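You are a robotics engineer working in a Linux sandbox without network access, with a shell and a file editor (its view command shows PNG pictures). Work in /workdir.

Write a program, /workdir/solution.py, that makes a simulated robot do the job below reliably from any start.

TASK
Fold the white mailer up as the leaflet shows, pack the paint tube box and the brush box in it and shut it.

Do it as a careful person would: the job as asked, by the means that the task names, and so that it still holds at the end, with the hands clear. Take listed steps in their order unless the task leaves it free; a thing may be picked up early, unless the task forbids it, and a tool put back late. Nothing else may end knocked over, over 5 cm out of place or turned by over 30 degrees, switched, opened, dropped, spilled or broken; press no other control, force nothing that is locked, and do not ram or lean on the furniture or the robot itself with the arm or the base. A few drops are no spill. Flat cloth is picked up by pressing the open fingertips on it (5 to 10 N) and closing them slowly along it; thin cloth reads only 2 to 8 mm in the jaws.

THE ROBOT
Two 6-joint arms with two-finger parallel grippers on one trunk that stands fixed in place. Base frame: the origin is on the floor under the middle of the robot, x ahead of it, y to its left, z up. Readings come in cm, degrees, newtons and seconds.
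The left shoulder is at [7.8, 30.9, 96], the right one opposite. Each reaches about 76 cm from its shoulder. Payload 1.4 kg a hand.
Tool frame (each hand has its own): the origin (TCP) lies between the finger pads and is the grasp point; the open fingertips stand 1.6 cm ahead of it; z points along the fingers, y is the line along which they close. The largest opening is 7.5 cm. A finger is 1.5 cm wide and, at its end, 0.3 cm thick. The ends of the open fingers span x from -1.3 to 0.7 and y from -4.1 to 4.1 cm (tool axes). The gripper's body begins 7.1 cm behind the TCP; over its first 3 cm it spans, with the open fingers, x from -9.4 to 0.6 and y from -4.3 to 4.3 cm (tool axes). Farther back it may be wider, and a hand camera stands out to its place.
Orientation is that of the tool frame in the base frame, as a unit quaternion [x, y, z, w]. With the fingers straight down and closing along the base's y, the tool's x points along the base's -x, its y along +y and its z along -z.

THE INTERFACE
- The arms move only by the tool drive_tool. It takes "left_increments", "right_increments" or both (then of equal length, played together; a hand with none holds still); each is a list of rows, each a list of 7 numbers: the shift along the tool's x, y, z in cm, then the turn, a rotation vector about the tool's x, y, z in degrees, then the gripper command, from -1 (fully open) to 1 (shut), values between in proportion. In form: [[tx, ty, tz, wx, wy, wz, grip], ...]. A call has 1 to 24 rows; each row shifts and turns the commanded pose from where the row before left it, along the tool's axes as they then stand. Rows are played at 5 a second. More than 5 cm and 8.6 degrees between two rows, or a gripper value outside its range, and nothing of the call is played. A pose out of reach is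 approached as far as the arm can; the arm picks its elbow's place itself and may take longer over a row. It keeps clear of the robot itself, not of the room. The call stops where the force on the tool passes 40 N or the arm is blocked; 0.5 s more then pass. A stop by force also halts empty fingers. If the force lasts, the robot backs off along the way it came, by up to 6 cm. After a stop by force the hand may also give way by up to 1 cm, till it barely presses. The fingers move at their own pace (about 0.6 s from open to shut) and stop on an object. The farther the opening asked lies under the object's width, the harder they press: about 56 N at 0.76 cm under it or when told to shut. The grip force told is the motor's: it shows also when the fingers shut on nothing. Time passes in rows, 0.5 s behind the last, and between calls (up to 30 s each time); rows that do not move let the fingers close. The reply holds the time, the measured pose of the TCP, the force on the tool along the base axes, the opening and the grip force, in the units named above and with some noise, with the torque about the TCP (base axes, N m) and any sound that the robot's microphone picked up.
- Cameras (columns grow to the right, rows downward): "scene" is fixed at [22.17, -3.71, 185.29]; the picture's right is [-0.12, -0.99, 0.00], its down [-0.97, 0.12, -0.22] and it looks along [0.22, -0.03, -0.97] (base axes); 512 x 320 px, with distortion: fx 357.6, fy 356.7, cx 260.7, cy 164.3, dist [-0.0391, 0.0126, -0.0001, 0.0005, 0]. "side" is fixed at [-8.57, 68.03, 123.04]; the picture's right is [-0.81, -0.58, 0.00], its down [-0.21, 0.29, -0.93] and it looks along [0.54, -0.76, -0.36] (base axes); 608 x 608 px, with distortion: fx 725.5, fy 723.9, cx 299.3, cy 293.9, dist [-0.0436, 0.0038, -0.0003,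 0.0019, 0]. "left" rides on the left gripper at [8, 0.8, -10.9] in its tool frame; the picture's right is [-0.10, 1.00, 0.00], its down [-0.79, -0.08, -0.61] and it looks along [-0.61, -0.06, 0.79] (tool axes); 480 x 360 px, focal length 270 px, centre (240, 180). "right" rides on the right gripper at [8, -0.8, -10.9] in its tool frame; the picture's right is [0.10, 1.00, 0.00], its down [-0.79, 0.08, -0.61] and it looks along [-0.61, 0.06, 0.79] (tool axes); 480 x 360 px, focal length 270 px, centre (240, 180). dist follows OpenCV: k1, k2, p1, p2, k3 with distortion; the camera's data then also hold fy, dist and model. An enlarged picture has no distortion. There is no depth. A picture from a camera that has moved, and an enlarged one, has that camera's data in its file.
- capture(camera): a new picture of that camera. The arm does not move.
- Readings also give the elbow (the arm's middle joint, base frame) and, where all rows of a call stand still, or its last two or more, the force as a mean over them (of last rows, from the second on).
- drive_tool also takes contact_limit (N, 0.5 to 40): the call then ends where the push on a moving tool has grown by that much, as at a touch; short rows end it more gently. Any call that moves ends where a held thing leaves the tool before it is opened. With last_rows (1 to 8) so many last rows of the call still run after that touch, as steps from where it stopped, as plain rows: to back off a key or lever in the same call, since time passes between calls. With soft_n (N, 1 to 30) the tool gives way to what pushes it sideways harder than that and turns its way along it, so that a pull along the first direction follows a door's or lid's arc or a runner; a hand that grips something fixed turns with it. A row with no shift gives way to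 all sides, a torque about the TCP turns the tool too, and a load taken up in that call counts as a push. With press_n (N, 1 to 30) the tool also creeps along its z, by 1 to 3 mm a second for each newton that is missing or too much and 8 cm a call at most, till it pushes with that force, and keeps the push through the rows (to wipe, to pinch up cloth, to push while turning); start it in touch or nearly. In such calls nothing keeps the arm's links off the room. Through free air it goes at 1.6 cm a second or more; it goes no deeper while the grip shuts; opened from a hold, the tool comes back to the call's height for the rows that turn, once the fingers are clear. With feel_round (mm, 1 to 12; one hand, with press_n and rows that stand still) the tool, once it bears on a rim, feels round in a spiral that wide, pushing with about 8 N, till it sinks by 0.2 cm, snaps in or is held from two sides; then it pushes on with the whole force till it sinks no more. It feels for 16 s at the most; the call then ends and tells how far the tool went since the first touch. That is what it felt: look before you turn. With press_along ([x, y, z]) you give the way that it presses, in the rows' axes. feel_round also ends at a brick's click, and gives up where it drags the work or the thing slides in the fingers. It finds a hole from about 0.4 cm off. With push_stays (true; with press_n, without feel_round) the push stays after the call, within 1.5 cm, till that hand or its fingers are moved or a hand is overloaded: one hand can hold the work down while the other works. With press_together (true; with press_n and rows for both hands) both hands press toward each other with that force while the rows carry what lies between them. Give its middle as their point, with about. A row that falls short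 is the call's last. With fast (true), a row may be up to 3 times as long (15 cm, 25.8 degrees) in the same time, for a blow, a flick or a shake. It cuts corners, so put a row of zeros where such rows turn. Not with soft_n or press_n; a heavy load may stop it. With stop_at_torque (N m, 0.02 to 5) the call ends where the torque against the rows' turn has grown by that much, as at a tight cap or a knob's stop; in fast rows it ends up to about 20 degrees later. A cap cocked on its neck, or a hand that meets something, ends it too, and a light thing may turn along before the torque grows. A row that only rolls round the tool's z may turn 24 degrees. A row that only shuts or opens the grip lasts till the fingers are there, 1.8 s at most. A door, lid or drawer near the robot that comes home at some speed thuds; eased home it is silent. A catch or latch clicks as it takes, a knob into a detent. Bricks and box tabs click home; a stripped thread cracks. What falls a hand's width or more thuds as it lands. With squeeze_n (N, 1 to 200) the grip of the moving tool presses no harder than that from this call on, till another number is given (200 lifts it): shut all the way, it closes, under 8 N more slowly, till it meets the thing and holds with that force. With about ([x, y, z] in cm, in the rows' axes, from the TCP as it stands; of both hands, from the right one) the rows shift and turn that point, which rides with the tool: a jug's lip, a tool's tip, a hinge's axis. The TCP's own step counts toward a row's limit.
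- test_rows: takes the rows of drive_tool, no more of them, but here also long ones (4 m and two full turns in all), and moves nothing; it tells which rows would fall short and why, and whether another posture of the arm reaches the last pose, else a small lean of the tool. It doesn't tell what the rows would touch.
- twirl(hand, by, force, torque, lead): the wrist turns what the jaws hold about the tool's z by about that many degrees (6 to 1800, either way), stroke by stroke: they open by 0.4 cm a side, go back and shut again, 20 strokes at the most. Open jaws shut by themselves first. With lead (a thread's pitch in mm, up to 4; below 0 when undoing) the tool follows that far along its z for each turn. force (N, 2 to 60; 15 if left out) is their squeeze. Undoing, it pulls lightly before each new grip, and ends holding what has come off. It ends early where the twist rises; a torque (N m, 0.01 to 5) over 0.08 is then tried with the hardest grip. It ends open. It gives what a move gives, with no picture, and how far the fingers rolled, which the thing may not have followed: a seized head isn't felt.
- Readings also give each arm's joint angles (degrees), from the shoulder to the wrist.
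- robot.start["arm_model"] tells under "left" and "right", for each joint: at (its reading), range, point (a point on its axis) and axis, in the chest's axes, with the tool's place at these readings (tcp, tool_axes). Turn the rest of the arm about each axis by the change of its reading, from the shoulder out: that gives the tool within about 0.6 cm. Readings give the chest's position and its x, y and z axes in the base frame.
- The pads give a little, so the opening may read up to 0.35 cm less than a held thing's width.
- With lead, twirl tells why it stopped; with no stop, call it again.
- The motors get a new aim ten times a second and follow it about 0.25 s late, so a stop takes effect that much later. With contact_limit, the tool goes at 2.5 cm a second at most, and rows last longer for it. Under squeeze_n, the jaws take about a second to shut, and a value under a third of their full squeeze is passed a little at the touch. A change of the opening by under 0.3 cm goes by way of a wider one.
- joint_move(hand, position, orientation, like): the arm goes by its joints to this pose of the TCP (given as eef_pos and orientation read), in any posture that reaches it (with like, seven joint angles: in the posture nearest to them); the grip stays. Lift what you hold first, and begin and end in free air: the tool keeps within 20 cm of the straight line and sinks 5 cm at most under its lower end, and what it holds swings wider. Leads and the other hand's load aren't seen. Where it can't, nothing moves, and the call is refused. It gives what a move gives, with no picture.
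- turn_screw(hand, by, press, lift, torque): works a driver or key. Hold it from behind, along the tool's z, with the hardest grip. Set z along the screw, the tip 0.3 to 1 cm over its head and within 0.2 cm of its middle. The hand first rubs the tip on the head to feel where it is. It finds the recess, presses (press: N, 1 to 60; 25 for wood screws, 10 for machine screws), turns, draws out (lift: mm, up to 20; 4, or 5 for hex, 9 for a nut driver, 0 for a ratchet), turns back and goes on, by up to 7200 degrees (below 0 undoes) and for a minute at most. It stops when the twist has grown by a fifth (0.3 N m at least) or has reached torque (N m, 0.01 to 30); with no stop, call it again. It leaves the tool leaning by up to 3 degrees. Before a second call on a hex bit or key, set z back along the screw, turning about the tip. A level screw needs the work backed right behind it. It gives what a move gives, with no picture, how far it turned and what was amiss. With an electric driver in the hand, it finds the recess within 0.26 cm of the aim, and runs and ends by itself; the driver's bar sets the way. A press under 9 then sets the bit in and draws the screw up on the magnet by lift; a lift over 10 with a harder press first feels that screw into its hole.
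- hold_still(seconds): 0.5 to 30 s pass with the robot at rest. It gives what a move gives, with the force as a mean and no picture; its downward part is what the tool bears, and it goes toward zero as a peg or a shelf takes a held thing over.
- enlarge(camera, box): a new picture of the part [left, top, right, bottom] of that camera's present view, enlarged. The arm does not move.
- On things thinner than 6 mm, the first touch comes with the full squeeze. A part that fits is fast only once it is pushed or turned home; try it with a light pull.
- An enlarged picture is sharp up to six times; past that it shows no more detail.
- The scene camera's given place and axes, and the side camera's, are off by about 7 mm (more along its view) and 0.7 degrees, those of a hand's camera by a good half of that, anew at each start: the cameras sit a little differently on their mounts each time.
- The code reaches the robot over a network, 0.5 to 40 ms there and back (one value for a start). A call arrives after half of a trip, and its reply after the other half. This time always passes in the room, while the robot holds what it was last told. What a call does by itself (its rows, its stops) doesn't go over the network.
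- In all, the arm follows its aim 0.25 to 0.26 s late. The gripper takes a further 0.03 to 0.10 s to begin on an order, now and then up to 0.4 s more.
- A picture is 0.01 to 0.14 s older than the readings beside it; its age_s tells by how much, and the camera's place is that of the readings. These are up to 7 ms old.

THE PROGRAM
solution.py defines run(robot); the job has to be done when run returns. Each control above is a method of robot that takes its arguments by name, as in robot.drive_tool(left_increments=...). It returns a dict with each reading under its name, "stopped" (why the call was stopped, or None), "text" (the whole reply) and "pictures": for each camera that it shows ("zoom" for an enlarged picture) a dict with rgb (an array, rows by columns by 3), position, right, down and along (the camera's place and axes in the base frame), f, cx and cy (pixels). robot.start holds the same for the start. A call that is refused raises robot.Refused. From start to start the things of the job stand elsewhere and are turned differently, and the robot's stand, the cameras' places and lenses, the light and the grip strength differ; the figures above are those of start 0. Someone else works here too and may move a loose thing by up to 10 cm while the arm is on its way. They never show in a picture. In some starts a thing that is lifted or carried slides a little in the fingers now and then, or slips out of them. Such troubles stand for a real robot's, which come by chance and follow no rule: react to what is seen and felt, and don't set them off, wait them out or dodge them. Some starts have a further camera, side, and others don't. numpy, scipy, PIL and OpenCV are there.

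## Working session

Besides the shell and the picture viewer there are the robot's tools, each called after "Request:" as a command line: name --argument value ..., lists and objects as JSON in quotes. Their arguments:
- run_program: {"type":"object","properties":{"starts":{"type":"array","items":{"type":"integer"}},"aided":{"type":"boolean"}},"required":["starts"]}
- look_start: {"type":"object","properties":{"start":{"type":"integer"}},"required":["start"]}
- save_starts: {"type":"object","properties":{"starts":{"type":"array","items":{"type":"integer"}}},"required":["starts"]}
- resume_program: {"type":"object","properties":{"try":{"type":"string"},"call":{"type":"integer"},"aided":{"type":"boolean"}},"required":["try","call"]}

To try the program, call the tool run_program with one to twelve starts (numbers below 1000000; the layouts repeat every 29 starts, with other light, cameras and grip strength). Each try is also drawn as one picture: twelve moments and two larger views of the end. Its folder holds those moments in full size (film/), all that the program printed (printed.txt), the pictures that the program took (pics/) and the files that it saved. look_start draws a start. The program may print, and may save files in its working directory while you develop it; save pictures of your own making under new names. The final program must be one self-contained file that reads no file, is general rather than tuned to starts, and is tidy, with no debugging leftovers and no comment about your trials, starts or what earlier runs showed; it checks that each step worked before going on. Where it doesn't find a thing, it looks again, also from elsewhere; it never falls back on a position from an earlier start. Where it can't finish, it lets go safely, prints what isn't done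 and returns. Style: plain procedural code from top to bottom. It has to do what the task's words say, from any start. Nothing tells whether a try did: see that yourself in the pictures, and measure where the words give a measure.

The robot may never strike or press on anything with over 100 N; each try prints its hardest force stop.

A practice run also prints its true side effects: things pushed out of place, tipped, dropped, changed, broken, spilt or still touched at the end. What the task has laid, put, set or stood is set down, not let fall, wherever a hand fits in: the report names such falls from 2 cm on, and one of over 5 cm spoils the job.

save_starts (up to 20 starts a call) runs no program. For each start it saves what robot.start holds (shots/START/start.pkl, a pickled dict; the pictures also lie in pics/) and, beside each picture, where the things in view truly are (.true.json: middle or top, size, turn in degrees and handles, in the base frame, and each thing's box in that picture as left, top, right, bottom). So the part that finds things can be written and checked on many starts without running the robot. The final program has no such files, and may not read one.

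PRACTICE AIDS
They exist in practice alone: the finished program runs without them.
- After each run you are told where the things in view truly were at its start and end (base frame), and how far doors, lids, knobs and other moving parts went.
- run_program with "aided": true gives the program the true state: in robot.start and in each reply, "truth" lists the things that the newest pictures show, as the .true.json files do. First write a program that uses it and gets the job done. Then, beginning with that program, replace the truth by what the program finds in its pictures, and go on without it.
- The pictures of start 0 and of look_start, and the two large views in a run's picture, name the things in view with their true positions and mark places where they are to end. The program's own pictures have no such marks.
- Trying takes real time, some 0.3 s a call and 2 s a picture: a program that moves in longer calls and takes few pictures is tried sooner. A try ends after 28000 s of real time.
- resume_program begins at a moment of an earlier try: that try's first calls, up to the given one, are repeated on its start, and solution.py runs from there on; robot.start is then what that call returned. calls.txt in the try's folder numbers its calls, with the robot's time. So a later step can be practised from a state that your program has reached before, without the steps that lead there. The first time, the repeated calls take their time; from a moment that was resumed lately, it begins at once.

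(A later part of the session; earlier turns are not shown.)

Request:
run_program --starts '[0,2,7,11,4,15]' --aided true

```text
start 0: the program ran to its end; ended at 515 s after 340 calls; force stops 0; side effects: none; picture: runs/057_start0/film.png
truly, at the start (base frame, cm): white mailer middle [41.1, -4.9, 74.1], turned -91.0 degrees; paint tube box middle [55.9, -25.3, 76.0], turned -133.0 degrees; white mailer inside top [41.5, -4.9, 74.3], turned -91.0 degrees; brush box middle [56.6, 11.4, 75.5], turned -61.0 degrees; white mailer right inner wall middle [40.9, -21.2, 74.1], turned to 0.0 degrees (shut 90.0, open 0.0); white mailer left inner wall middle [41.3, 11.4, 74.1], turned to -0.0 degrees (shut 90.0, open 0.0); white mailer left wall top middle [41.2, 8.7, 74.1], turned to -0.0 degrees (shut 90.0, open 0.0); white mailer right wall top middle [40.9, -18.5, 74.1], turned to -0.0 degrees (shut 90.0, open 0.0)
truly, at the end (base frame, cm): white mailer middle [39.2, 6.4, 74.1], turned -87.0 degrees; paint tube box middle [37.5, 5.7, 76.3], turned -87.0 degrees; white mailer inside top [39.6, 6.4, 74.3], turned -87.0 degrees; brush box middle [40.4, 6.4, 75.8], turned -87.0 degrees; white mailer tuck flap middle [34.9, 6.1, 83.3], turned to 64.4 degrees (shut 90.0, open 0.0); white mailer right lid wing middle [39.5, -0.8, 80.3], turned to 91.5 degrees (shut 90.0, open 0.0); white mailer right wall top middle [39.7, -1.6, 79.1], turned to 79.9 degrees (shut 90.0, open 0.0); white mailer lid middle [40.1, 6.5, 81.7], turned to 50.3 degrees (shut 90.0, open 0.0); white mailer right inner wall middle [39.6, -1.2, 76.8], turned to 99.1 degrees (shut 90.0, open 0.0); white mailer left lid wing middle [38.6, 13.5, 80.3], turned to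 92.4 degrees (shut 90.0, open 0.0); white mailer right outer wall middle [39.7, -1.9, 76.6], turned to 89.5 degrees (shut 90.0, open 0.0); white mailer left wall top middle [38.7, 14.4, 79.1], turned to 84.7 degrees (shut 90.0, open 0.0); white mailer left back ear middle [41.2, 14.5, 76.4], turned to 89.3 degrees (shut 90.0, open 0.0); white mailer front wall middle [34.9, 6.1, 76.6], turned to 91.6 degrees (shut 90.0, open 0.0); white mailer right back ear middle [42.1, -1.5, 76.4], turned to 89.3 degrees (shut 90.0, open 0.0); white mailer left outer wall middle [38.7, 14.7, 76.6], turned to 89.4 degrees (shut 90.0, open 0.0)
truly, parts that move: white mailer right inner wall turns from 90 (shut) to 0 (open) degrees: 0 at the start, 0 to 109.3 on the way, 99.1 at the end; white mailer left inner wall turns from 90 (shut) to 0 (open) degrees: -0 at the start, -0.1 to 112.9 on the way, 94.5 at the end; white mailer left wall top turns from 90 (shut) to 0 (open) degrees: -0 at the start, -0.1 to 95.2 on the way, 84.7 at the end; white mailer right wall top turns from 90 (shut) to 0 (open) degrees: -0 at the start, -1.1 to 96.1 on the way, 79.9 at the end; white mailer right front ear turns from 90 (shut) to 0 (open) degrees: -0 at the start, -0.9 to 172 on the way, 89.3 at the end; white mailer right outer wall turns from 90 (shut) to 0 (open) degrees: -0 at the start, -2.7 to 90.7 on the way, 89.5 at the end; white mailer front wall turns from 90 (shut) to 0 (open) degrees: 0 at the start, 0 to 143.4 on the way, 91.6 at the end; white mailer left front ear turns from 90 (shut) to 0 (open) degrees: -0 at the start, -14.3 to 172 on the way, 89.3 at the end

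start 2: the program ran to its end; ended at 559 s after 380 calls; force stops 1, the hardest at 40 N; side effects: mailer flap is still touched; picture: runs/057_start2/film.png
truly, at the start (base frame, cm): white mailer middle [48.6, 7.9, 74.1], turned -111.0 degrees; paint tube box middle [59.6, -8.8, 76.0], turned -159.0 degrees; white mailer inside top [48.9, 7.8, 74.3], turned -111.0 degrees; brush box middle [48.8, 35.7, 75.5], turned -42.0 degrees; white mailer left front ear middle [45.8, 19.5, 74.1], turned to -0.0 degrees (shut 90.0, open 0.0); white mailer front wall middle [42.2, 10.3, 74.1], turned to 0.0 degrees (shut 90.0, open 0.0); white mailer left outer wall middle [52.4, 18.0, 74.1], turned to -0.0 degrees (shut 90.0, open 0.0); white mailer left wall top middle [53.4, 20.6, 74.1], turned to -0.0 degrees (shut 90.0, open 0.0); white mailer left inner wall middle [54.3, 23.2, 74.1], turned to 0.0 degrees (shut 90.0, open 0.0); white mailer right front ear middle [38.8, 1.1, 74.1], turned to -0.0 degrees (shut 90.0, open 0.0); white mailer left back ear middle [58.3, 14.8, 74.1], turned to 0.0 degrees (shut 90.0, open 0.0); white mailer right outer wall middle [44.7, -2.2, 74.1], turned to -0.0 degrees (shut 90.0, open 0.0); white mailer back wall middle [55.0, 5.5, 74.1], turned to -0.0 degrees (shut 90.0, open 0.0); white mailer right wall top middle [43.8, -4.8, 74.1], turned to -0.0 degrees (shut 90.0, open 0.0); white mailer right inner wall middle [42.8, -7.3, 74.1], turned to -0.0 degrees (shut 90.0, open 0.0); white mailer right back ear middle [51.3, -3.6, 74.1], turned to 0.0 degrees (shut 90.0, open 0.0)
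truly, at the end (base frame, cm): white mailer middle [34.4, -1.4, 74.1], turned -80.0 degrees; paint tube box middle [32.8, -1.6, 76.3], turned -81.0 degrees; white mailer inside top [34.8, -1.4, 74.3], turned -80.0 degrees; brush box middle [36.0, -0.3, 75.8], turned -81.0 degrees; white mailer tuck flap middle [34.5, -1.5, 87.7], turned to 61.7 degrees (shut 90.0, open 0.0); white mailer lid middle [37.6, -0.9, 83.1], turned to 13.7 degrees (shut 90.0, open 0.0); white mailer right lid wing middle [37.1, -8.2, 82.7], turned to 94.5 degrees (shut 90.0, open 0.0); white mailer left lid wing middle [34.7, 5.8, 82.7], turned to 92.8 degrees (shut 90.0, open 0.0); white mailer right wall top middle [35.8, -9.4, 79.1], turned to 79.8 degrees (shut 90.0, open 0.0); white mailer back wall middle [38.7, -0.7, 76.6], turned to 91.4 degrees (shut 90.0, open 0.0); white mailer left wall top middle [33.1, 6.5, 79.1], turned to 86.1 degrees (shut 90.0, open 0.0); white mailer front wall middle [29.9, -2.2, 76.6], turned to 85.0 degrees (shut 90.0, open 0.0); white mailer right inner wall middle [35.7, -9.0, 76.8], turned to 99.2 degrees (shut 90.0, open 0.0); white mailer left inner wall middle [33.2, 6.1, 76.7], turned to 93.1 degrees (shut 90.0, open 0.0); white mailer right outer wall middle [35.8, -9.7, 76.6], turned to 89.5 degrees (shut 90.0, open 0.0); white mailer left outer wall middle [33.0, 6.8, 76.6], turned to 89.4 degrees (shut 90.0, open 0.0)
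truly, parts that move: white mailer left front ear turns from 90 (shut) to 0 (open) degrees: -0 at the start, -16.1 to 172 on the way, 89.3 at the end; white mailer front wall turns from 90 (shut) to 0 (open) degrees: 0 at the start, 0 to 143.9 on the way, 85 at the end; white mailer left outer wall turns from 90 (shut) to 0 (open) degrees: -0 at the start, -0 to 90.6 on the way, 89.4 at the end; white mailer left wall top turns from 90 (shut) to 0 (open) degrees: -0 at the start, -0.1 to 90.7 on the way, 86.1 at the end; white mailer left inner wall turns from 90 (shut) to 0 (open) degrees: 0 at the start, 0 to 113.2 on the way, 93.1 at the end; white mailer right front ear turns from 90 (shut) to 0 (open) degrees: -0 at the start, -3.7 to 172 on the way, 89.3 at the end; white mailer left back ear turns from 90 (shut) to 0 (open) degrees: 0 at the start, -1.2 to 172 on the way, 89.3 at the end; white mailer right outer wall turns from 90 (shut) to 0 (open) degrees: -0 at the start, -2.9 to 90.6 on the way, 89.5 at the end
TEXT SCOOP MISSED
TEXT SCOOP MISSED
67 TEXT ['stopped in row 8 (right hand): the force on the tool passed its limit at 40 N (t
346 TEXT ['stopped in row 2 (right hand): the held thing left the tool; the commanded pose
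370 TEXT ['stopped in row 3 (right hand): the held thing left the tool; the commanded pose

start 7: the program ran to its end; ended at 536 s after 358 calls; force stops 0; side effects: mailer flap is still touched; picture: runs/057_start7/film.png
truly, at the start (base frame, cm): white mailer middle [28.4, 5.0, 74.1], turned -108.0 degrees; paint tube box middle [43.0, -14.7, 76.0], turned -134.0 degrees; white mailer inside top [28.8, 4.9, 74.3], turned -108.0 degrees; brush box middle [42.1, 26.5, 75.5], turned -48.0 degrees; white mailer left inner wall middle [33.5, 20.5, 74.1], turned to -0.0 degrees (shut 90.0, open 0.0); white mailer left wall top middle [32.7, 17.9, 74.1], turned to -0.0 degrees (shut 90.0, open 0.0); white mailer left outer wall middle [31.8, 15.2, 74.1], turned to -0.0 degrees (shut 90.0, open 0.0); white mailer left front ear middle [25.1, 16.4, 74.1], turned to -0.0 degrees (shut 90.0, open 0.0); white mailer left back ear middle [37.8, 12.2, 74.1], turned to 0.0 degrees (shut 90.0, open 0.0); white mailer left lid wing middle [44.1, 9.2, 74.1], turned to 0.0 degrees (shut 90.0, open 0.0); white mailer front wall middle [21.9, 7.1, 74.1], turned to 0.0 degrees (shut 90.0, open 0.0); white mailer back wall middle [34.9, 2.8, 74.1], turned to -0.0 degrees (shut 90.0, open 0.0); white mailer lid middle [41.3, 0.7, 74.1], turned to -0.0 degrees (shut 90.0, open 0.0); white mailer tuck flap middle [47.3, -1.3, 74.1], turned to -0.0 degrees (shut 90.0, open 0.0); white mailer right front ear middle [19.0, -2.3, 74.1], turned to -0.0 degrees (shut 90.0, open 0.0); white mailer right back ear middle [31.7, -6.5, 74.1], turned to 0.0 degrees (shut 90.0, open 0.0)
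truly, at the end (base frame, cm): white mailer middle [33.5, 0.3, 74.1], turned -92.0 degrees; paint tube box middle [31.3, -0.1, 74.9], turned -92.0 degrees; white mailer inside top [33.9, 0.3, 74.3], turned -92.0 degrees; brush box middle [35.3, 0.7, 75.8], turned -93.0 degrees; white mailer tuck flap middle [33.2, 0.3, 86.4], turned to 91.4 degrees (shut 90.0, open 0.0); white mailer lid middle [36.5, 0.2, 83.1], turned to 16.8 degrees (shut 90.0, open 0.0); white mailer right lid wing middle [34.6, -6.8, 82.6], turned to 93.8 degrees (shut 90.0, open 0.0); white mailer left lid wing middle [35.1, 7.4, 82.6], turned to 93.6 degrees (shut 90.0, open 0.0); white mailer right wall top middle [33.3, -7.7, 79.1], turned to 83.1 degrees (shut 90.0, open 0.0); white mailer front wall middle [28.9, 0.5, 76.6], turned to 83.5 degrees (shut 90.0, open 0.0); white mailer back wall middle [37.9, 0.2, 76.6], turned to 91.5 degrees (shut 90.0, open 0.0); white mailer left wall top middle [33.8, 8.3, 79.1], turned to 89.0 degrees (shut 90.0, open 0.0); white mailer right inner wall middle [33.3, -7.3, 76.8], turned to 96.0 degrees (shut 90.0, open 0.0); white mailer right front ear middle [30.5, -7.6, 76.6], turned to 89.3 degrees (shut 90.0, open 0.0); white mailer right outer wall middle [33.3, -8.0, 76.6], turned to 89.4 degrees (shut 90.0, open 0.0); white mailer left inner wall middle [33.8, 8.0, 76.7], turned to 90.1 degrees (shut 90.0, open 0.0)
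truly, parts that move: white mailer left inner wall turns from 90 (shut) to 0 (open) degrees: -0 at the start, -0 to 111 on the way, 90.1 at the end; white mailer left wall top turns from 90 (shut) to 0 (open) degrees: -0 at the start, -0.9 to 94.7 on the way, 89 at the end; white mailer left outer wall turns from 90 (shut) to 0 (open) degrees: -0 at the start, -2.6 to 90.7 on the way, 89.4 at the end; white mailer left front ear turns from 90 (shut) to 0 (open) degrees: -0 at the start, -10.9 to 172 on the way, 89.3 at the end; white mailer left back ear turns from 90 (shut) to 0 (open) degrees: 0 at the start, -12.8 to 172 on the way, 89.3 at the end; white mailer left lid wing turns from 90 (shut) to 0 (open) degrees: 0 at the start, 0 to 172 on the way, 93.6 at the end; white mailer front wall turns from 90 (shut) to 0 (open) degrees: 0 at the start, -1.5 to 141.7 on the way, 83.5 at the end; white mailer back wall turns from 90 (shut) to 0 (open) degrees: -0 at the start, -0 to 142.3 on the way, 91.5 at the end
42 TEXT ['stopped in row 8 (left hand): the held thing left the tool; the commanded pose i
132 TEXT ['the right forearm leant on something, up to 6 N']
TEXT NO CLICK 0.96
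340 TEXT ['stopped in row 6 (right hand): the held thing left the tool; the commanded pose
348 TEXT ['stopped in row 6 (right hand): the held thing left the tool; the commanded pose

start 11: the program ran to its end; ended at 525 s after 357 calls; force stops 0; side effects: none; picture: runs/057_start11/film.png
truly, at the start (base frame, cm): white mailer middle [40.1, 12.0, 74.1], turned -112.0 degrees; paint tube box middle [55.3, -7.1, 76.0], turned -143.0 degrees; white mailer inside top [40.5, 11.9, 74.3], turned -112.0 degrees; brush box middle [61.0, 30.0, 75.5], turned -63.0 degrees; white mailer left front ear middle [37.5, 23.6, 74.1], turned to -0.0 degrees (shut 90.0, open 0.0); white mailer left inner wall middle [46.2, 27.1, 74.1], turned to -0.0 degrees (shut 90.0, open 0.0); white mailer left wall top middle [45.1, 24.6, 74.1], turned to -0.0 degrees (shut 90.0, open 0.0); white mailer right inner wall middle [34.0, -3.1, 74.1], turned to 0.0 degrees (shut 90.0, open 0.0); white mailer left outer wall middle [44.1, 22.0, 74.1], turned to -0.0 degrees (shut 90.0, open 0.0); white mailer front wall middle [33.8, 14.6, 74.1], turned to 0.0 degrees (shut 90.0, open 0.0)
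truly, at the end (base frame, cm): white mailer middle [40.2, 6.5, 74.1], turned -90.0 degrees; paint tube box middle [38.7, 5.7, 76.3], turned -91.0 degrees; white mailer inside top [40.6, 6.5, 74.3], turned -90.0 degrees; brush box middle [41.5, 6.7, 74.9], turned -91.0 degrees; white mailer right wall top middle [40.2, -1.5, 79.1], turned to 80.8 degrees (shut 90.0, open 0.0); white mailer right front ear middle [37.6, -1.5, 76.5], turned to 89.3 degrees (shut 90.0, open 0.0); white mailer right lid wing middle [40.3, -0.6, 77.1], turned to 93.6 degrees (shut 90.0, open 0.0); white mailer right inner wall middle [40.2, -1.2, 76.8], turned to 98.3 degrees (shut 90.0, open 0.0); white mailer right outer wall middle [40.2, -1.9, 76.6], turned to 89.5 degrees (shut 90.0, open 0.0); white mailer left wall top middle [40.1, 14.5, 79.1], turned to 79.1 degrees (shut 90.0, open 0.0); white mailer lid middle [40.2, 6.5, 78.8], turned to 91.5 degrees (shut 90.0, open 0.0); white mailer left back ear middle [42.6, 14.5, 76.4], turned to 89.3 degrees (shut 90.0, open 0.0); white mailer right back ear middle [42.7, -1.5, 76.4], turned to 89.3 degrees (shut 90.0, open 0.0); white mailer front wall middle [35.7, 6.5, 76.6], turned to 88.9 degrees (shut 90.0, open 0.0); white mailer tuck flap middle [36.0, 6.4, 76.5], turned to 87.9 degrees (shut 90.0, open 0.0); white mailer left outer wall middle [40.1, 14.8, 76.6], turned to 89.5 degrees (shut 90.0, open 0.0)
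truly, parts that move: white mailer left front ear turns from 90 (shut) to 0 (open) degrees: -0 at the start, -0.9 to 172 on the way, 89.3 at the end; white mailer left inner wall turns from 90 (shut) to 0 (open) degrees: -0 at the start, -0 to 110.5 on the way, 99.9 at the end; white mailer left wall top turns from 90 (shut) to 0 (open) degrees: -0 at the start, -1.4 to 93.1 on the way, 79.1 at the end; white mailer right inner wall turns from 90 (shut) to 0 (open) degrees: 0 at the start, -0.1 to 113.5 on the way, 98.3 at the end; white mailer left outer wall turns from 90 (shut) to 0 (open) degrees: -0 at the start, -2.8 to 90.7 on the way, 89.5 at the end; white mailer front wall turns from 90 (shut) to 0 (open) degrees: 0 at the start, -0.4 to 141.3 on the way, 88.9 at the end; white mailer right front ear turns from 90 (shut) to 0 (open) degrees: -0 at the start, -9.8 to 172 on the way, 89.3 at the end; white mailer right wall top turns from 90 (shut) to 0 (open) degrees: -0 at the start, -0.1 to 91.1 on the way, 80.8 at the end
217 TEXT ['stopped in row 18 (left hand): the held thing left the tool; the commanded pose
TEXT ITEM LOST left 0.0

start 4: the program ran to its end; ended at 547 s after 371 calls; force stops 0; side effects: mailer flap is still touched; picture: runs/057_start4/film.png
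truly, at the start (base frame, cm): white mailer middle [32.0, 8.4, 74.1], turned -80.0 degrees; paint tube box middle [50.8, -8.7, 76.0], turned -134.0 degrees; white mailer inside top [32.4, 8.5, 74.3], turned -80.0 degrees; brush box middle [40.5, 28.4, 75.5], turned -17.0 degrees; white mailer left wall top middle [29.6, 21.8, 74.1], turned to -0.0 degrees (shut 90.0, open 0.0); white mailer left inner wall middle [29.1, 24.5, 74.1], turned to -0.0 degrees (shut 90.0, open 0.0); white mailer left outer wall middle [30.1, 19.1, 74.1], turned to -0.0 degrees (shut 90.0, open 0.0); white mailer left back ear middle [36.8, 19.3, 74.1], turned to 0.0 degrees (shut 90.0, open 0.0); white mailer left front ear middle [23.7, 17.0, 74.1], turned to -0.0 degrees (shut 90.0, open 0.0); white mailer left lid wing middle [43.8, 19.6, 74.1], turned to 0.0 degrees (shut 90.0, open 0.0); white mailer back wall middle [38.7, 9.6, 74.1], turned to -0.0 degrees (shut 90.0, open 0.0); white mailer front wall middle [25.2, 7.3, 74.1], turned to 0.0 degrees (shut 90.0, open 0.0); white mailer lid middle [45.3, 10.8, 74.1], turned to -0.0 degrees (shut 90.0, open 0.0); white mailer tuck flap middle [51.5, 11.9, 74.1], turned to -0.0 degrees (shut 90.0, open 0.0); white mailer right back ear middle [40.3, -0.1, 74.1], turned to 0.0 degrees (shut 90.0, open 0.0); white mailer right outer wall middle [33.8, -2.2, 74.1], turned to -0.0 degrees (shut 90.0, open 0.0)
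truly, at the end (base frame, cm): white mailer middle [33.7, -0.2, 74.1], turned -93.0 degrees; paint tube box middle [32.0, -0.6, 76.3], turned -93.0 degrees; white mailer inside top [34.1, -0.3, 74.3], turned -93.0 degrees; brush box middle [34.9, -0.5, 75.8], turned -93.0 degrees; white mailer tuck flap middle [33.5, -0.2, 86.7], turned to 84.5 degrees (shut 90.0, open 0.0); white mailer lid middle [36.8, -0.4, 83.1], turned to 16.1 degrees (shut 90.0, open 0.0); white mailer right lid wing middle [34.7, -7.4, 82.6], turned to 93.2 degrees (shut 90.0, open 0.0); white mailer left lid wing middle [35.5, 6.8, 82.6], turned to 93.6 degrees (shut 90.0, open 0.0); white mailer right wall top middle [33.3, -8.2, 79.1], turned to 79.5 degrees (shut 90.0, open 0.0); white mailer front wall middle [29.0, 0.0, 76.5], turned to 81.6 degrees (shut 90.0, open 0.0); white mailer back wall middle [38.1, -0.5, 76.6], turned to 91.1 degrees (shut 90.0, open 0.0); white mailer left wall top middle [34.2, 7.8, 79.1], turned to 82.2 degrees (shut 90.0, open 0.0); white mailer right inner wall middle [33.3, -7.9, 76.8], turned to 99.5 degrees (shut 90.0, open 0.0); white mailer right outer wall middle [33.2, -8.6, 76.6], turned to 89.5 degrees (shut 90.0, open 0.0); white mailer right front ear middle [30.4, -8.1, 76.7], turned to 89.3 degrees (shut 90.0, open 0.0); white mailer left inner wall middle [34.2, 7.4, 76.8], turned to 96.9 degrees (shut 90.0, open 0.0)
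truly, parts that move: white mailer left wall top turns from 90 (shut) to 0 (open) degrees: -0 at the start, -0.1 to 88.5 on the way, 82.2 at the end; white mailer left inner wall turns from 90 (shut) to 0 (open) degrees: -0 at the start, -0.1 to 113.7 on the way, 96.9 at the end; white mailer left outer wall turns from 90 (shut) to 0 (open) degrees: -0 at the start, -0 to 90.7 on the way, 89.5 at the end; white mailer left back ear turns from 90 (shut) to 0 (open) degrees: 0 at the start, -1.2 to 172 on the way, 89.3 at the end; white mailer left front ear turns from 90 (shut) to 0 (open) degrees: -0 at the start, -11.1 to 172 on the way, 89.5 at the end; white mailer left lid wing turns from 90 (shut) to 0 (open) degrees: 0 at the start, -1.2 to 172 on the way, 93.6 at the end; white mailer back wall turns from 90 (shut) to 0 (open) degrees: -0 at the start, -0.1 to 141.8 on the way, 91.1 at the end; white mailer front wall turns from 90 (shut) to 0 (open) degrees: 0 at the start, 0 to 141.8 on the way, 81.6 at the end
TEXT EAR MISSED
334 TEXT ['stopped in row 4 (right hand): the held thing left the tool; the commanded pose
353 TEXT ['stopped in row 5 (right hand): the held thing left the tool; the commanded pose
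361 TEXT ['stopped in row 7 (right hand): the held thing left the tool; the commanded pose

start 15: the program ran to its end; ended at 518 s after 349 calls; force stops 0; side effects: none; picture: runs/057_start15/film.png
truly, at the start (base frame, cm): white mailer middle [49.0, 3.8, 74.1], turned -89.0 degrees; paint tube box middle [65.3, -13.3, 76.0], turned -121.0 degrees; white mailer inside top [49.4, 3.8, 74.3], turned -89.0 degrees; brush box middle [56.9, 25.9, 75.5], turned -45.0 degrees; white mailer right front ear middle [42.5, -6.1, 74.1], turned to -0.0 degrees (shut 90.0, open 0.0); white mailer right inner wall middle [49.2, -12.5, 74.1], turned to 0.0 degrees (shut 90.0, open 0.0); white mailer right wall top middle [49.2, -9.8, 74.1], turned to -0.0 degrees (shut 90.0, open 0.0); white mailer right outer wall middle [49.2, -7.0, 74.1], turned to -0.0 degrees (shut 90.0, open 0.0); white mailer front wall middle [42.2, 3.7, 74.1], turned to 0.0 degrees (shut 90.0, open 0.0); white mailer right back ear middle [55.8, -6.0, 74.1], turned to 0.0 degrees (shut 90.0, open 0.0); white mailer left front ear middle [42.2, 13.5, 74.1], turned to -0.0 degrees (shut 90.0, open 0.0); white mailer back wall middle [55.9, 3.9, 74.1], turned to -0.0 degrees (shut 90.0, open 0.0); white mailer left outer wall middle [48.9, 14.6, 74.1], turned to -0.0 degrees (shut 90.0, open 0.0); white mailer right lid wing middle [62.7, -5.0, 74.1], turned to 0.0 degrees (shut 90.0, open 0.0); white mailer left wall top middle [48.9, 17.4, 74.1], turned to -0.0 degrees (shut 90.0, open 0.0); white mailer lid middle [62.6, 3.9, 74.1], turned to -0.0 degrees (shut 90.0, open 0.0)
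truly, at the end (base frame, cm): white mailer middle [38.2, 7.1, 74.1], turned -95.0 degrees; paint tube box middle [36.3, 6.5, 76.3], turned -95.0 degrees; white mailer inside top [38.6, 7.0, 74.3], turned -95.0 degrees; brush box middle [39.7, 7.6, 75.8], turned -96.0 degrees; white mailer right lid wing middle [37.4, 0.0, 79.9], turned to 92.8 degrees (shut 90.0, open 0.0); white mailer right wall top middle [37.5, -0.9, 79.1], turned to 81.8 degrees (shut 90.0, open 0.0); white mailer tuck flap middle [33.9, 7.4, 82.2], turned to 77.8 degrees (shut 90.0, open 0.0); white mailer lid middle [38.9, 7.0, 81.4], turned to 55.8 degrees (shut 90.0, open 0.0); white mailer right front ear middle [34.5, -0.7, 76.7], turned to 89.4 degrees (shut 90.0, open 0.0); white mailer right inner wall middle [37.6, -0.6, 76.8], turned to 97.3 degrees (shut 90.0, open 0.0); white mailer right outer wall middle [37.5, -1.3, 76.6], turned to 89.4 degrees (shut 90.0, open 0.0); white mailer right back ear middle [40.0, -1.1, 76.4], turned to 89.3 degrees (shut 90.0, open 0.0); white mailer left wall top middle [38.8, 15.1, 79.1], turned to 82.2 degrees (shut 90.0, open 0.0); white mailer left lid wing middle [38.5, 14.2, 79.9], turned to 92.8 degrees (shut 90.0, open 0.0); white mailer left back ear middle [41.3, 14.8, 76.4], turned to 89.3 degrees (shut 90.0, open 0.0); white mailer front wall middle [33.3, 7.4, 76.5], turned to 79.4 degrees (shut 90.0, open 0.0)
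truly, parts that move: white mailer right front ear turns from 90 (shut) to 0 (open) degrees: -0 at the start, -17.4 to 172 on the way, 89.4 at the end; white mailer right inner wall turns from 90 (shut) to 0 (open) degrees: 0 at the start, 0 to 114.3 on the way, 97.3 at the end; white mailer right wall top turns from 90 (shut) to 0 (open) degrees: -0 at the start, -0.1 to 93.5 on the way, 81.8 at the end; white mailer right outer wall turns from 90 (shut) to 0 (open) degrees: -0 at the start, -0 to 90.4 on the way, 89.4 at the end; white mailer front wall turns from 90 (shut) to 0 (open) degrees: 0 at the start, 0 to 144.4 on the way, 79.4 at the end; white mailer right back ear turns from 90 (shut) to 0 (open) degrees: 0 at the start, -1.2 to 172 on the way, 89.3 at the end; white mailer left front ear turns from 90 (shut) to 0 (open) degrees: -0 at the start, -5.4 to 172 on the way, 89.5 at the end; white mailer back wall turns from 90 (shut) to 0 (open) degrees: -0 at the start, -0.2 to 141.1 on the way, 91.2 at the end
TEXT NO CLICK 0.85
MARGIN left -0.5199909912064271 [17.1 83.2 32.  65.9 47.1 98.3]
```

```bash
cd /workdir && cat l.sh && for s in 11 0 15; do echo "=== $s"; ./l.sh 057_start$s tuck; done
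```

```text
#!/bin/bash
# l.sh RUN_start FROM TO : log between stages, shortened
sed -n "/== $2 /,/== ${3:-zzz} /p" runs/$1/log.txt | grep -v "out of reach\|no way" | sed -E "s/ (L|R)(${4:-in|top|out|be|fe})=[-0-9]+//g; s/tuck flap/tuck/; s/ 74\.[12]//" | cut -c1-${5:-150}
=== 11
== tuck at call 316, t=449
318 knee r tip [ 1.4  3.3 12.1] err [ 0.8 -0.1  0. ] F [0 1 2] g 3.77
319 knee back=88 front=83 Lwing=92 lid=19 Rwing=94 tuck=93 @40.4 6.6 y-7 t0
325 knee back=91 front=83 Lwing=92 lid=20 Rwing=94 tuck=96 @40.5 6.4 y-6 t0
326 backed l tip [4.9 4.7 4.4] err [-0.2  0.1  0.2] F [ 1 -1 -1] g 0.01
326 backed r tip [ 0.9  3.4 11.8] err [ 0.9 -0.1  0.1] F [0 0 3] g 3.79
327 fork r tip [-0.1  3.3 11.2] err [ 1.9 -0.1  1.3] F [0 1 3] g 3.47
328 closing back=92 front=83 Lwing=92 lid=24 Rwing=94 tuck=111 @40.5 6.4 y-6 t0
329 fork r tip [-0.5  3.1  9.9] err [ 2.  -0.2  1.6] F [-1  1  4] g 3.1
330 closing back=92 front=83 Lwing=92 lid=34 Rwing=94 tuck=128 @40.4 6.4 y-6 t0
331 fork r tip [-1.   3.1  8.9] err [ 1.9 -0.2  1.7] F [-1  0  5] g 3.1
332 closing back=92 front=83 Lwing=92 lid=42 Rwing=94 tuck=132 @40.4 6.4 y-6 t0
333 fork r tip [-1.2  3.1  8.3] err [ 2.  -0.2  1.8] F [-2  0  4] g 3.09
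334 closing back=92 front=83 Lwing=92 lid=49 Rwing=94 tuck=134 @40.5 6.4 y-5 t0
335 fork r tip [-1.5  3.1  7.6] err [ 1.8 -0.2  1.9] F [-2 -1  4] g 3.09
336 closing back=92 front=83 Lwing=92 lid=55 Rwing=94 tuck=135 @40.5 6.4 y-5 t0
340 handed back=92 front=80 Lwing=92 lid=62 Rwing=94 tuck=90 @40.3 6.3 y-5 t0
341 closed l tip [4.6 4.7 4.2] err [-0.3  0.1  0. ] F [ 0 -1  0] g 0.01
341 closed r tip [-4.5  3.   4.7] err [0.1 0.2 0.1] F [ 0 -1  8] g 4.85
344 closed back=92 front=79 Lwing=92 lid=92 Rwing=94 tuck=88 @40.4 6.4 y-4 t0
345 squared l tip [4.2 4.8 4.5] err [-0.6  0.2  0.3] F [4 0 0] g 0.01
345 squared r tip [-3.1  2.6  5. ] err [ 0.6 -0.2 -0.3] F [-3  1  4] g 2.77
347 squared back=92 front=88 Lwing=92 lid=92 Rwing=94 tuck=88 @40.4 6.5 y-1 t0
353 shut front=89 lid=92 Rwing=94 tuck=88 @40.2 6.5 y0 t0
357 end front=89 lid=92 Rwing=94 tuck=88 @40.2 6.5 y0 t0
== close at call 357, t=524
=== 0
== tuck at call 299, t=440
301 knee r tip [ 1.1  3.3 12.2] err [ 0.9 -0.1  0.1] F [2 1 3] g 3.82
302 knee back=92 front=85 Lwing=92 lid=18 Rwing=92 tuck=94 @40.1 6.7 y-6 t0
308 knee back=92 front=85 Lwing=92 lid=21 Rwing=92 tuck=96 @40.1 6.7 y-6 t0
309 backed l tip [4.9 4.4 4. ] err [-0.2 -0.2 -0.2] F [ 2  1 -1] g 0.0
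309 backed r tip [ 0.7  3.3 12. ] err [ 1.1 -0.1  0.3] F [1 0 2] g 3.82
310 fork r tip [ 0.   3.3 11.2] err [ 1.6 -0.1  0.9] F [1 1 4] g 3.48
311 closing back=92 front=85 Lwing=92 lid=24 Rwing=92 tuck=113 @40.0 6.7 y-5 t0
312 fork r tip [-0.2  3.2 10.2] err [ 2.2 -0.2  1.4] F [-2  0  5] g 3.09
313 closing back=92 front=85 Lwing=92 lid=29 Rwing=92 tuck=133 @39.9 6.7 y-5 t0
314 fork r tip [-0.7  3.1  9.5] err [ 2.2 -0.3  1.6] F [-1  0  4] g 3.07
315 closing back=92 front=85 Lwing=92 lid=38 Rwing=92 tuck=134 @39.9 6.7 y-5 t0
316 fork r tip [-1.   3.1  8.9] err [ 2.1 -0.3  1.7] F [-1  0  4] g 3.07
317 closing back=92 front=85 Lwing=92 lid=44 Rwing=92 tuck=136 @39.9 6.7 y-5 t0
318 fork r tip [-1.3  3.1  8.2] err [ 2.  -0.3  1.9] F [-2  0  4] g 3.07
319 closing back=92 front=84 Lwing=92 lid=50 Rwing=92 tuck=137 @39.9 6.7 y-5 t0
323 handed back=92 front=84 Lwing=92 lid=76 Rwing=92 tuck=69 @39.5 6.8 y-4 t0
324 closed l tip [4.8 4.6 4. ] err [-0.  -0.  -0.1] F [-1 -1  0] g 0.0
324 closed r tip [-4.   3.1  5.9] err [0.7 0.2 0.8] F [ 0 -3 10] g 4.88
327 closed back=92 front=84 Lwing=92 lid=80 Rwing=92 tuck=57 @39.5 6.8 y-4 t0
328 squared l tip [4.4 4.6 4. ] err [-0.4  0.  -0.1] F [ 5  1 -1] g 0.0
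328 squared r tip [-2.8  3.   6. ] err [0.9 0.1 0.8] F [-4  0  8] g 2.83
330 squared back=92 front=92 Lwing=92 lid=83 Rwing=92 tuck=66 @39.9 6.9 y0 t0
336 shut front=92 Lwing=92 lid=50 Rwing=92 tuck=64 @39.2 6.4 y3 t0
340 end front=92 Lwing=92 lid=50 Rwing=92 tuck=64 @39.2 6.4 y3 t0
== close at call 340, t=515
=== 15
== tuck at call 308, t=443
310 knee r tip [ 1.   3.1 12.3] err [ 0.8 -0.2  0.2] F [2 3 2] g 3.89
311 knee back=92 front=84 Lwing=93 lid=18 Rwing=93 tuck=92 @41.6 6.9 y-7 t0
317 knee back=92 front=84 Lwing=93 lid=19 Rwing=93 tuck=94 @41.6 6.9 y-7 t0
318 backed l tip [5.  4.5 4.3] err [-0.1 -0.1  0.1] F [ 3  0 -1] g 0.01
318 backed r tip [ 0.5  3.1 12.1] err [ 0.9 -0.2  0.3] F [1 1 4] g 3.87
319 fork r tip [ 0.1  3.1 11.3] err [ 1.7 -0.2  1. ] F [ 0 -1  3] g 3.48
320 closing back=92 front=84 Lwing=93 lid=23 Rwing=93 tuck=114 @41.5 6.9 y-7 t0
321 fork r tip [-0.2  3.  10.4] err [ 2.1 -0.3  1.5] F [-1  0  4] g 3.06
322 closing back=92 front=84 Lwing=93 lid=28 Rwing=93 tuck=133 @41.4 6.9 y-7 t0
323 fork r tip [-0.8  3.   9.5] err [ 2.  -0.4  1.6] F [-1  1  4] g 3.06
324 closing back=92 front=84 Lwing=93 lid=37 Rwing=93 tuck=136 @41.4 6.9 y-7 t0
325 fork r tip [-0.9  2.9  8.9] err [ 2.1 -0.4  1.7] F [-1  0  3] g 3.06
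326 closing back=92 front=84 Lwing=93 lid=43 Rwing=93 tuck=138 @41.4 6.9 y-7 t0
327 fork r tip [-1.2  2.9  8.3] err [ 2.  -0.4  1.9] F [-1  1  4] g 3.06
328 closing back=92 front=84 Lwing=93 lid=49 Rwing=93 tuck=139 @41.4 6.9 y-7 t0
332 handed back=92 front=84 Lwing=93 lid=29 Rwing=93 tuck=111 @40.8 7.2 y-7 t0
333 closed l tip [4.4 4.5 3.8] err [-0.4 -0.1 -0.4] F [-1  0  1] g 0.01
333 closed r tip [-3.3  3.   6. ] err [1.4 0.2 0.9] F [1 2 6] g 4.88
336 closed back=92 front=84 Lwing=93 lid=74 Rwing=93 tuck=112 @40.3 7.1 y-4 t0
337 squared l tip [4.2 4.5 4.1] err [-0.7 -0.1 -0. ] F [5 0 0] g 0.01
337 squared r tip [-2.7  2.1  5.3] err [ 1.  -0.7  0. ] F [-2  1  6] g 2.81
339 squared back=91 front=80 Lwing=93 lid=92 Rwing=93 tuck=87 @40.4 7.1 y-1 t0
345 shut front=79 Lwing=93 lid=56 Rwing=93 tuck=78 @38.2 7.1 y-5 t0
349 end front=79 Lwing=93 lid=56 Rwing=93 tuck=78 @38.2 7.1 y-5 t0
== close at call 349, t=518
```

```bash
cd /workdir && for s in 2 7 4; do echo "=== $s"; ./l.sh 057_start$s wings; done
```

```text
=== 2
== wings at call 320, t=463
324 rim back=88 front=85 Lwing=93 Rwing=95 @41.4 6.8 y-7 t0
325 rim l tip [-1.6  8.3  4.8] err [-0.6  0.  -0.1] F [ 0 -1 10] g 1.21
326 tuck r tip [ 5.  -2.1 15.6] err [-0.  -0.1 -0.1] F [-2 -1  0] g 0.17
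327 bent r tip [ 7.1 -2.3 12.5] err [-0.1 -0.3 -0.1] F [ 0 -1  6] g 0.21
328 bent back=81 front=85 Lwing=93 lid=-25 Rwing=95 tuck=112 @41.5 6.8 y-6 t0
333 bent back=90 front=85 Lwing=93 Rwing=95 tuck=57 @41.2 6.8 y-8 t0
== tuck at call 333, t=478
335 knee r tip [ 1.   3.2 12. ] err [ 0.6 -0.2 -0.1] F [1 0 4] g 3.78
336 knee back=92 front=85 Lwing=93 lid=14 Rwing=95 tuck=104 @41.2 6.8 y-8 t0
342 knee back=92 front=85 Lwing=93 lid=15 Rwing=95 tuck=108 @41.2 6.8 y-8 t0
343 backed l tip [5.  4.7 4. ] err [-0.1  0.1 -0.1] F [ 1  0 -1] g 0.01
343 backed r tip [ 0.7  3.2 11.7] err [ 0.9 -0.2 -0. ] F [1 0 3] g 3.76
344 fork r tip [ 0.4  3.1 10.9] err [ 2.2 -0.3  0.7] F [1 2 2] g 3.34
345 closing back=92 front=85 Lwing=93 lid=12 Rwing=95 tuck=134 @40.7 6.9 y-10 t0
346 TEXT ['stopped in row 2 (right hand): the held thing left the tool; the commanded pose is now the measured one']
346 STOP l tip [4.2 4.6 4.1] err [-0.6  0.  -0.1] F [ 2  0 -1] g 0.01
346 STOP r tip [ 0.4  3.1 11. ] err [ 2.8 -0.2  2.4] F [ 0 -1  0] g 3.42
STOP cmd [np.float64(0.7805989830780535), np.float64(5.541324473762787)]
348 stop back=92 front=85 Lwing=93 lid=11 Rwing=95 tuck=133 @40.6 7.1 74.3 y-10 t2
349 fork r tip [-0.3  2.   8.7] err [ 2.1 -1.3  0.1] F [1 1 3] g 2.9
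350 closing back=92 front=85 Lwing=93 lid=24 Rwing=95 tuck=145 @39.9 6.2 74.3 y-11 t3
351 fork r tip [-0.5  1.9  8. ] err [ 2.4 -1.5  0.4] F [-1  0  3] g 3.1
352 closing back=92 front=85 Lwing=93 lid=31 Rwing=95 tuck=144 @39.6 6.3 y-9 t0
353 fork r tip [-0.7  1.9  7.7] err [ 2.4 -1.4  0.8] F [-1  0  3] g 3.09
354 closing back=92 front=85 Lwing=93 lid=38 Rwing=95 tuck=144 @39.7 6.4 y-8 t0
355 fork r tip [-1.1  2.   7. ] err [ 2.1 -1.3  0.9] F [-1 -1  3] g 3.09
356 closing back=92 front=85 Lwing=93 lid=48 Rwing=95 tuck=140 @40.0 6.5 y-8 t0
360 handed back=92 front=85 Lwing=93 lid=25 Rwing=95 tuck=96 @40.1 6.5 74.3 y-4 t2
361 closed l tip [5.  4.6 4.2] err [0.2 0.  0. ] F [ 0  0 -1] g 0.01
361 closed r tip [-1.4  3.   7.7] err [3.3 0.1 2.8] F [ 0 -3 17] g 4.92
364 closed back=92 front=85 Lwing=93 lid=33 Rwing=95 tuck=95 @40.2 6.5 74.7 y-4 t7
365 squared l tip [4.  4.6 3.8] err [-0.8 -0.  -0.3] F [4 1 0] g 0.01
365 squared r tip [0.2 2.9 8.2] err [3.9 0.1 3. ] F [-2  2 12] g 4.16
367 squared back=91 front=85 Lwing=93 lid=22 Rwing=95 tuck=104 @40.0 6.5 y-3 t0
370 TEXT ['stopped in row 3 (right hand): the held thing left the tool; the commanded pose is now the measured one']
370 STOP l tip [5.3 4.6 4. ] err [-1.5 -8.  -8.2] F [ 1  0 -1] g 0.01
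370 STOP r tip [-1.7  4.4  9.6] err [ 3.  11.5 -3.6] F [0 0 0] g 4.79
STOP cmd [np.float64(12.306840124993766), np.float64(12.763254563870355)]
372 stop back=92 front=85 Lwing=93 lid=18 Rwing=94 tuck=84 @38.4 7.1 y-1 t0
376 shut back=92 front=85 Lwing=93 lid=14 Rwing=94 tuck=62 @34.4 -1.4 y9 t0
380 end back=91 front=85 Lwing=93 lid=14 Rwing=94 tuck=62 @34.4 -1.4 y10 t0
== close at call 380, t=558
=== 7
== wings at call 298, t=438
302 rim back=86 front=84 Lwing=94 Rwing=94 @40.4 6.8 y-7 t0
303 rim l tip [-1.2  8.5  4.8] err [-0.2  0.2 -0.1] F [-1  1 11] g 1.11
304 tuck r tip [ 5.5 -2.  15.8] err [0.2 0.  0.1] F [-2 -1  0] g 0.19
305 bent r tip [ 7.8 -2.2 12.2] err [ 0.1 -0.2 -0.2] F [ 1 -1  6] g 0.19
306 bent back=81 front=84 Lwing=94 lid=-29 Rwing=94 tuck=114 @40.3 6.8 y-7 t0
311 bent back=86 front=84 Lwing=94 lid=3 Rwing=94 tuck=58 @40.1 6.8 y-9 t0
== tuck at call 311, t=453
313 knee r tip [ 1.6  3.4 12.4] err [0.9 0.1 0.3] F [1 1 3] g 3.79
314 knee back=87 front=84 Lwing=94 lid=18 Rwing=94 tuck=95 @40.1 6.8 y-9 t0
320 knee back=89 front=84 Lwing=94 lid=18 Rwing=94 tuck=99 @40.1 7.0 y-9 t0
321 backed l tip [5.5 4.8 4.2] err [0.2 0.2 0. ] F [1 1 0] g 0.0
321 backed r tip [ 1.2  3.3 12.1] err [1.1 0.1 0.4] F [1 2 2] g 3.83
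322 fork r tip [ 0.4  3.3 11.1] err [ 2.  -0.1  1. ] F [0 0 4] g 3.49
323 closing back=92 front=84 Lwing=94 lid=21 Rwing=94 tuck=120 @40.1 6.9 y-9 t0
324 fork r tip [-0.1  3.1  9.7] err [ 2.1 -0.3  1.2] F [-2 -1  4] g 3.14
325 closing back=92 front=84 Lwing=94 lid=32 Rwing=94 tuck=137 @40.0 6.9 y-9 t0
326 fork r tip [-0.6  2.9  8.8] err [ 2.1 -0.4  1.3] F [-1  0  4] g 2.98
327 closing back=92 front=84 Lwing=94 lid=41 Rwing=94 tuck=140 @40.0 6.9 y-9 t0
328 fork r tip [-0.7  2.8  8.1] err [ 2.2 -0.5  1.3] F [-1  1  4] g 3.03
329 closing back=92 front=84 Lwing=94 lid=47 Rwing=94 tuck=140 @39.9 6.9 y-9 t0
330 fork r tip [-0.9  2.8  7.5] err [ 2.2 -0.5  1.5] F [ 0 -1  2] g 2.94
331 closing back=92 front=84 Lwing=94 lid=53 Rwing=94 tuck=143 @39.9 6.9 y-9 t0
335 handed back=92 front=84 Lwing=94 lid=31 Rwing=94 tuck=108 @39.4 7.3 y-9 t0
336 closed l tip [5.5 4.6 4.2] err [0.4 0.  0.1] F [-2  1  0] g 0.0
336 closed r tip [-1.5  3.6  7.7] err [3.  0.7 2.9] F [-2 -5 17] g 4.96
339 closed back=92 front=84 Lwing=94 lid=35 Rwing=94 tuck=107 @39.4 7.3 74.3 y-8 t2
340 TEXT ['stopped in row 6 (right hand): the held thing left the tool; the commanded pose is now the measured one']
340 STOP l tip [3.6 4.4 4.1] err [-1.2 -0.2 -0. ] F [1 0 0] g 0.0
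340 STOP r tip [0.5 3.1 8.6] err [4.2 0.3 3.4] F [0 0 1] g 3.14
STOP cmd [np.float64(1.1519758514279062), np.float64(8.039055734452447)]
342 stop back=90 front=84 Lwing=94 lid=28 Rwing=94 tuck=143 @38.6 7.1 y-5 t0
343 squared l tip [3.4 4.5 4.1] err [-1.4 -0.1 -0. ] F [ 1  0 -1] g 0.0
343 squared r tip [0.1 2.9 8. ] err [3.8 0.1 2.8] F [-1  0  9] g 2.65
345 squared back=91 front=84 Lwing=94 lid=33 Rwing=94 tuck=151 @38.6 7.0 y-3 t0
348 TEXT ['stopped in row 6 (right hand): the held thing left the tool; the commanded pose is now the measured one']
348 STOP l tip [6.7 6.4 5.8] err [-0.1 -6.2 -6.3] F [ 1  0 -1] g 0.0
348 STOP r tip [-4.3  1.   9.4] err [ 0.4  8.1 -3.9] F [-1 -1  2] g 4.78
STOP cmd [np.float64(8.8573570463417), np.float64(9.491852493701092)]
350 stop back=92 front=84 Lwing=94 lid=20 Rwing=94 tuck=112 @34.9 6.0 y3 t0
354 shut back=92 front=84 Lwing=94 lid=16 Rwing=94 tuck=92 @33.5 0.3 y-2 t0
358 end back=92 front=84 Lwing=94 lid=17 Rwing=94 tuck=91 @33.5 0.3 y-2 t0
== close at call 358, t=536
=== 4
== wings at call 308, t=450
312 rim back=85 front=82 Lwing=94 Rwing=93 @39.9 6.6 y-6 t0
313 rim l tip [-1.5  8.5  4.8] err [-0.5  0.2 -0. ] F [-1  2 11] g 1.13
314 tuck r tip [ 5.9 -2.  15.8] err [-0.  -0.   0.1] F [-1  0  0] g 0.23
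315 bent r tip [ 7.8 -2.  12.5] err [-0.2 -0.   0.2] F [-1  1  7] g 0.23
316 bent back=80 front=82 Lwing=94 lid=-24 Rwing=93 tuck=109 @39.9 6.6 y-6 t0
321 bent back=89 front=82 Lwing=94 lid=3 Rwing=93 tuck=55 @39.9 6.5 y-6 t0
== tuck at call 321, t=465
323 knee r tip [ 1.   3.3 12.4] err [ 0.6 -0.   0.3] F [0 0 2] g 3.8
324 knee back=91 front=82 Lwing=94 lid=16 Rwing=93 tuck=92 @39.9 6.5 y-6 t0
330 knee back=92 front=82 Lwing=94 lid=18 Rwing=93 tuck=96 @40.0 6.4 y-5 t0
331 backed l tip [5.1 4.4 4.2] err [-0.1 -0.2  0.1] F [2 0 0] g 0.0
331 backed r tip [ 0.5  3.4 12.1] err [ 0.8 -0.1  0.4] F [2 1 3] g 3.79
332 fork r tip [-0.1  3.3 11.4] err [ 1.7 -0.1  1.3] F [0 1 4] g 3.49
333 closing back=92 front=82 Lwing=94 lid=21 Rwing=93 tuck=114 @39.8 6.4 y-5 t0
334 TEXT ['stopped in row 4 (right hand): the held thing left the tool; the commanded pose is now the measured one']
334 STOP l tip [4.6 4.5 4.3] err [-0.3 -0.1  0.2] F [0 0 1] g 0.0
334 STOP r tip [-0.6  3.2 10.5] err [ 1.9 -0.1  1.9] F [ 1 -1  2] g 3.07
STOP cmd [np.float64(1.0365885779696433), np.float64(4.140582888596495)]
336 stop back=92 front=82 Lwing=94 lid=29 Rwing=93 tuck=132 @39.7 6.4 y-5 t1
337 fork r tip [-0.5  3.1 10.1] err [ 2.  -0.3  1.5] F [-1  0  3] g 3.06
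338 closing back=92 front=82 Lwing=94 lid=30 Rwing=93 tuck=134 @39.6 6.4 y-4 t0
339 fork r tip [-0.9  3.   9.2] err [ 2.1 -0.3  1.7] F [-1  0  4] g 3.06
340 closing back=92 front=82 Lwing=94 lid=37 Rwing=93 tuck=139 @39.6 6.4 y-4 t0
341 fork r tip [-1.2  3.   8.4] err [ 1.9 -0.4  1.6] F [-1  1  4] g 3.06
342 closing back=92 front=82 Lwing=94 lid=44 Rwing=93 tuck=140 @39.6 6.3 y-4 t0
343 fork r tip [-1.5  3.   7.7] err [ 1.8 -0.4  1.7] F [-2  1  4] g 3.06
344 closing back=92 front=82 Lwing=94 lid=51 Rwing=93 tuck=140 @39.6 6.3 y-4 t0
348 handed back=92 front=82 Lwing=94 lid=29 Rwing=93 tuck=107 @38.9 6.6 y-5 t0
349 closed l tip [4.8 4.6 4.1] err [ 0.  0. -0.] F [0 0 0] g 0.0
349 closed r tip [-1.4  3.2  7.8] err [3.3 0.3 2.9] F [-2 -5 17] g 4.9
352 closed back=92 front=82 Lwing=94 lid=36 Rwing=93 tuck=107 @38.9 6.6 74.5 y-5 t4
353 TEXT ['stopped in row 5 (right hand): the held thing left the tool; the commanded pose is now the measured one']
353 STOP l tip [4.3 4.6 4.1] err [-0.5 -0.  -0.1] F [-2 -1  1] g 0.0
353 STOP r tip [0.4 3.3 8.5] err [4.1 0.5 3.3] F [-1 -1  1] g 3.13
STOP cmd [np.float64(2.130745423580965), np.float64(7.194028097851266)]
355 stop back=92 front=82 Lwing=94 lid=30 Rwing=93 tuck=141 @38.6 6.7 y-2 t0
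356 squared l tip [3.9 4.5 4.1] err [-0.9 -0.1 -0.1] F [3 0 0] g 0.0
356 squared r tip [0.3 3.1 8.1] err [4.  0.3 2.9] F [0 0 7] g 2.8
358 squared back=92 front=82 Lwing=94 lid=32 Rwing=93 tuck=147 @38.5 6.7 y-2 t0
361 TEXT ['stopped in row 7 (right hand): the held thing left the tool; the commanded pose is now the measured one']
361 STOP l tip [6.9 7.3 6.7] err [ 0.1 -5.3 -5.4] F [0 0 0] g 0.0
361 STOP r tip [-4.5 -0.5  9.5] err [ 0.2  6.7 -3.7] F [ 0 -2  2] g 4.8
STOP cmd [np.float64(8.376640103248421), np.float64(8.008834726911624)]
363 stop back=91 front=82 Lwing=94 lid=18 Rwing=93 tuck=103 @33.7 2.2 y-3 t0
367 shut back=91 front=82 Lwing=94 lid=16 Rwing=93 tuck=84 @33.7 -0.2 y-3 t0
371 end back=91 front=82 Lwing=94 lid=16 Rwing=93 tuck=84 @33.7 -0.2 y-3 t0
== close at call 371, t=547
```

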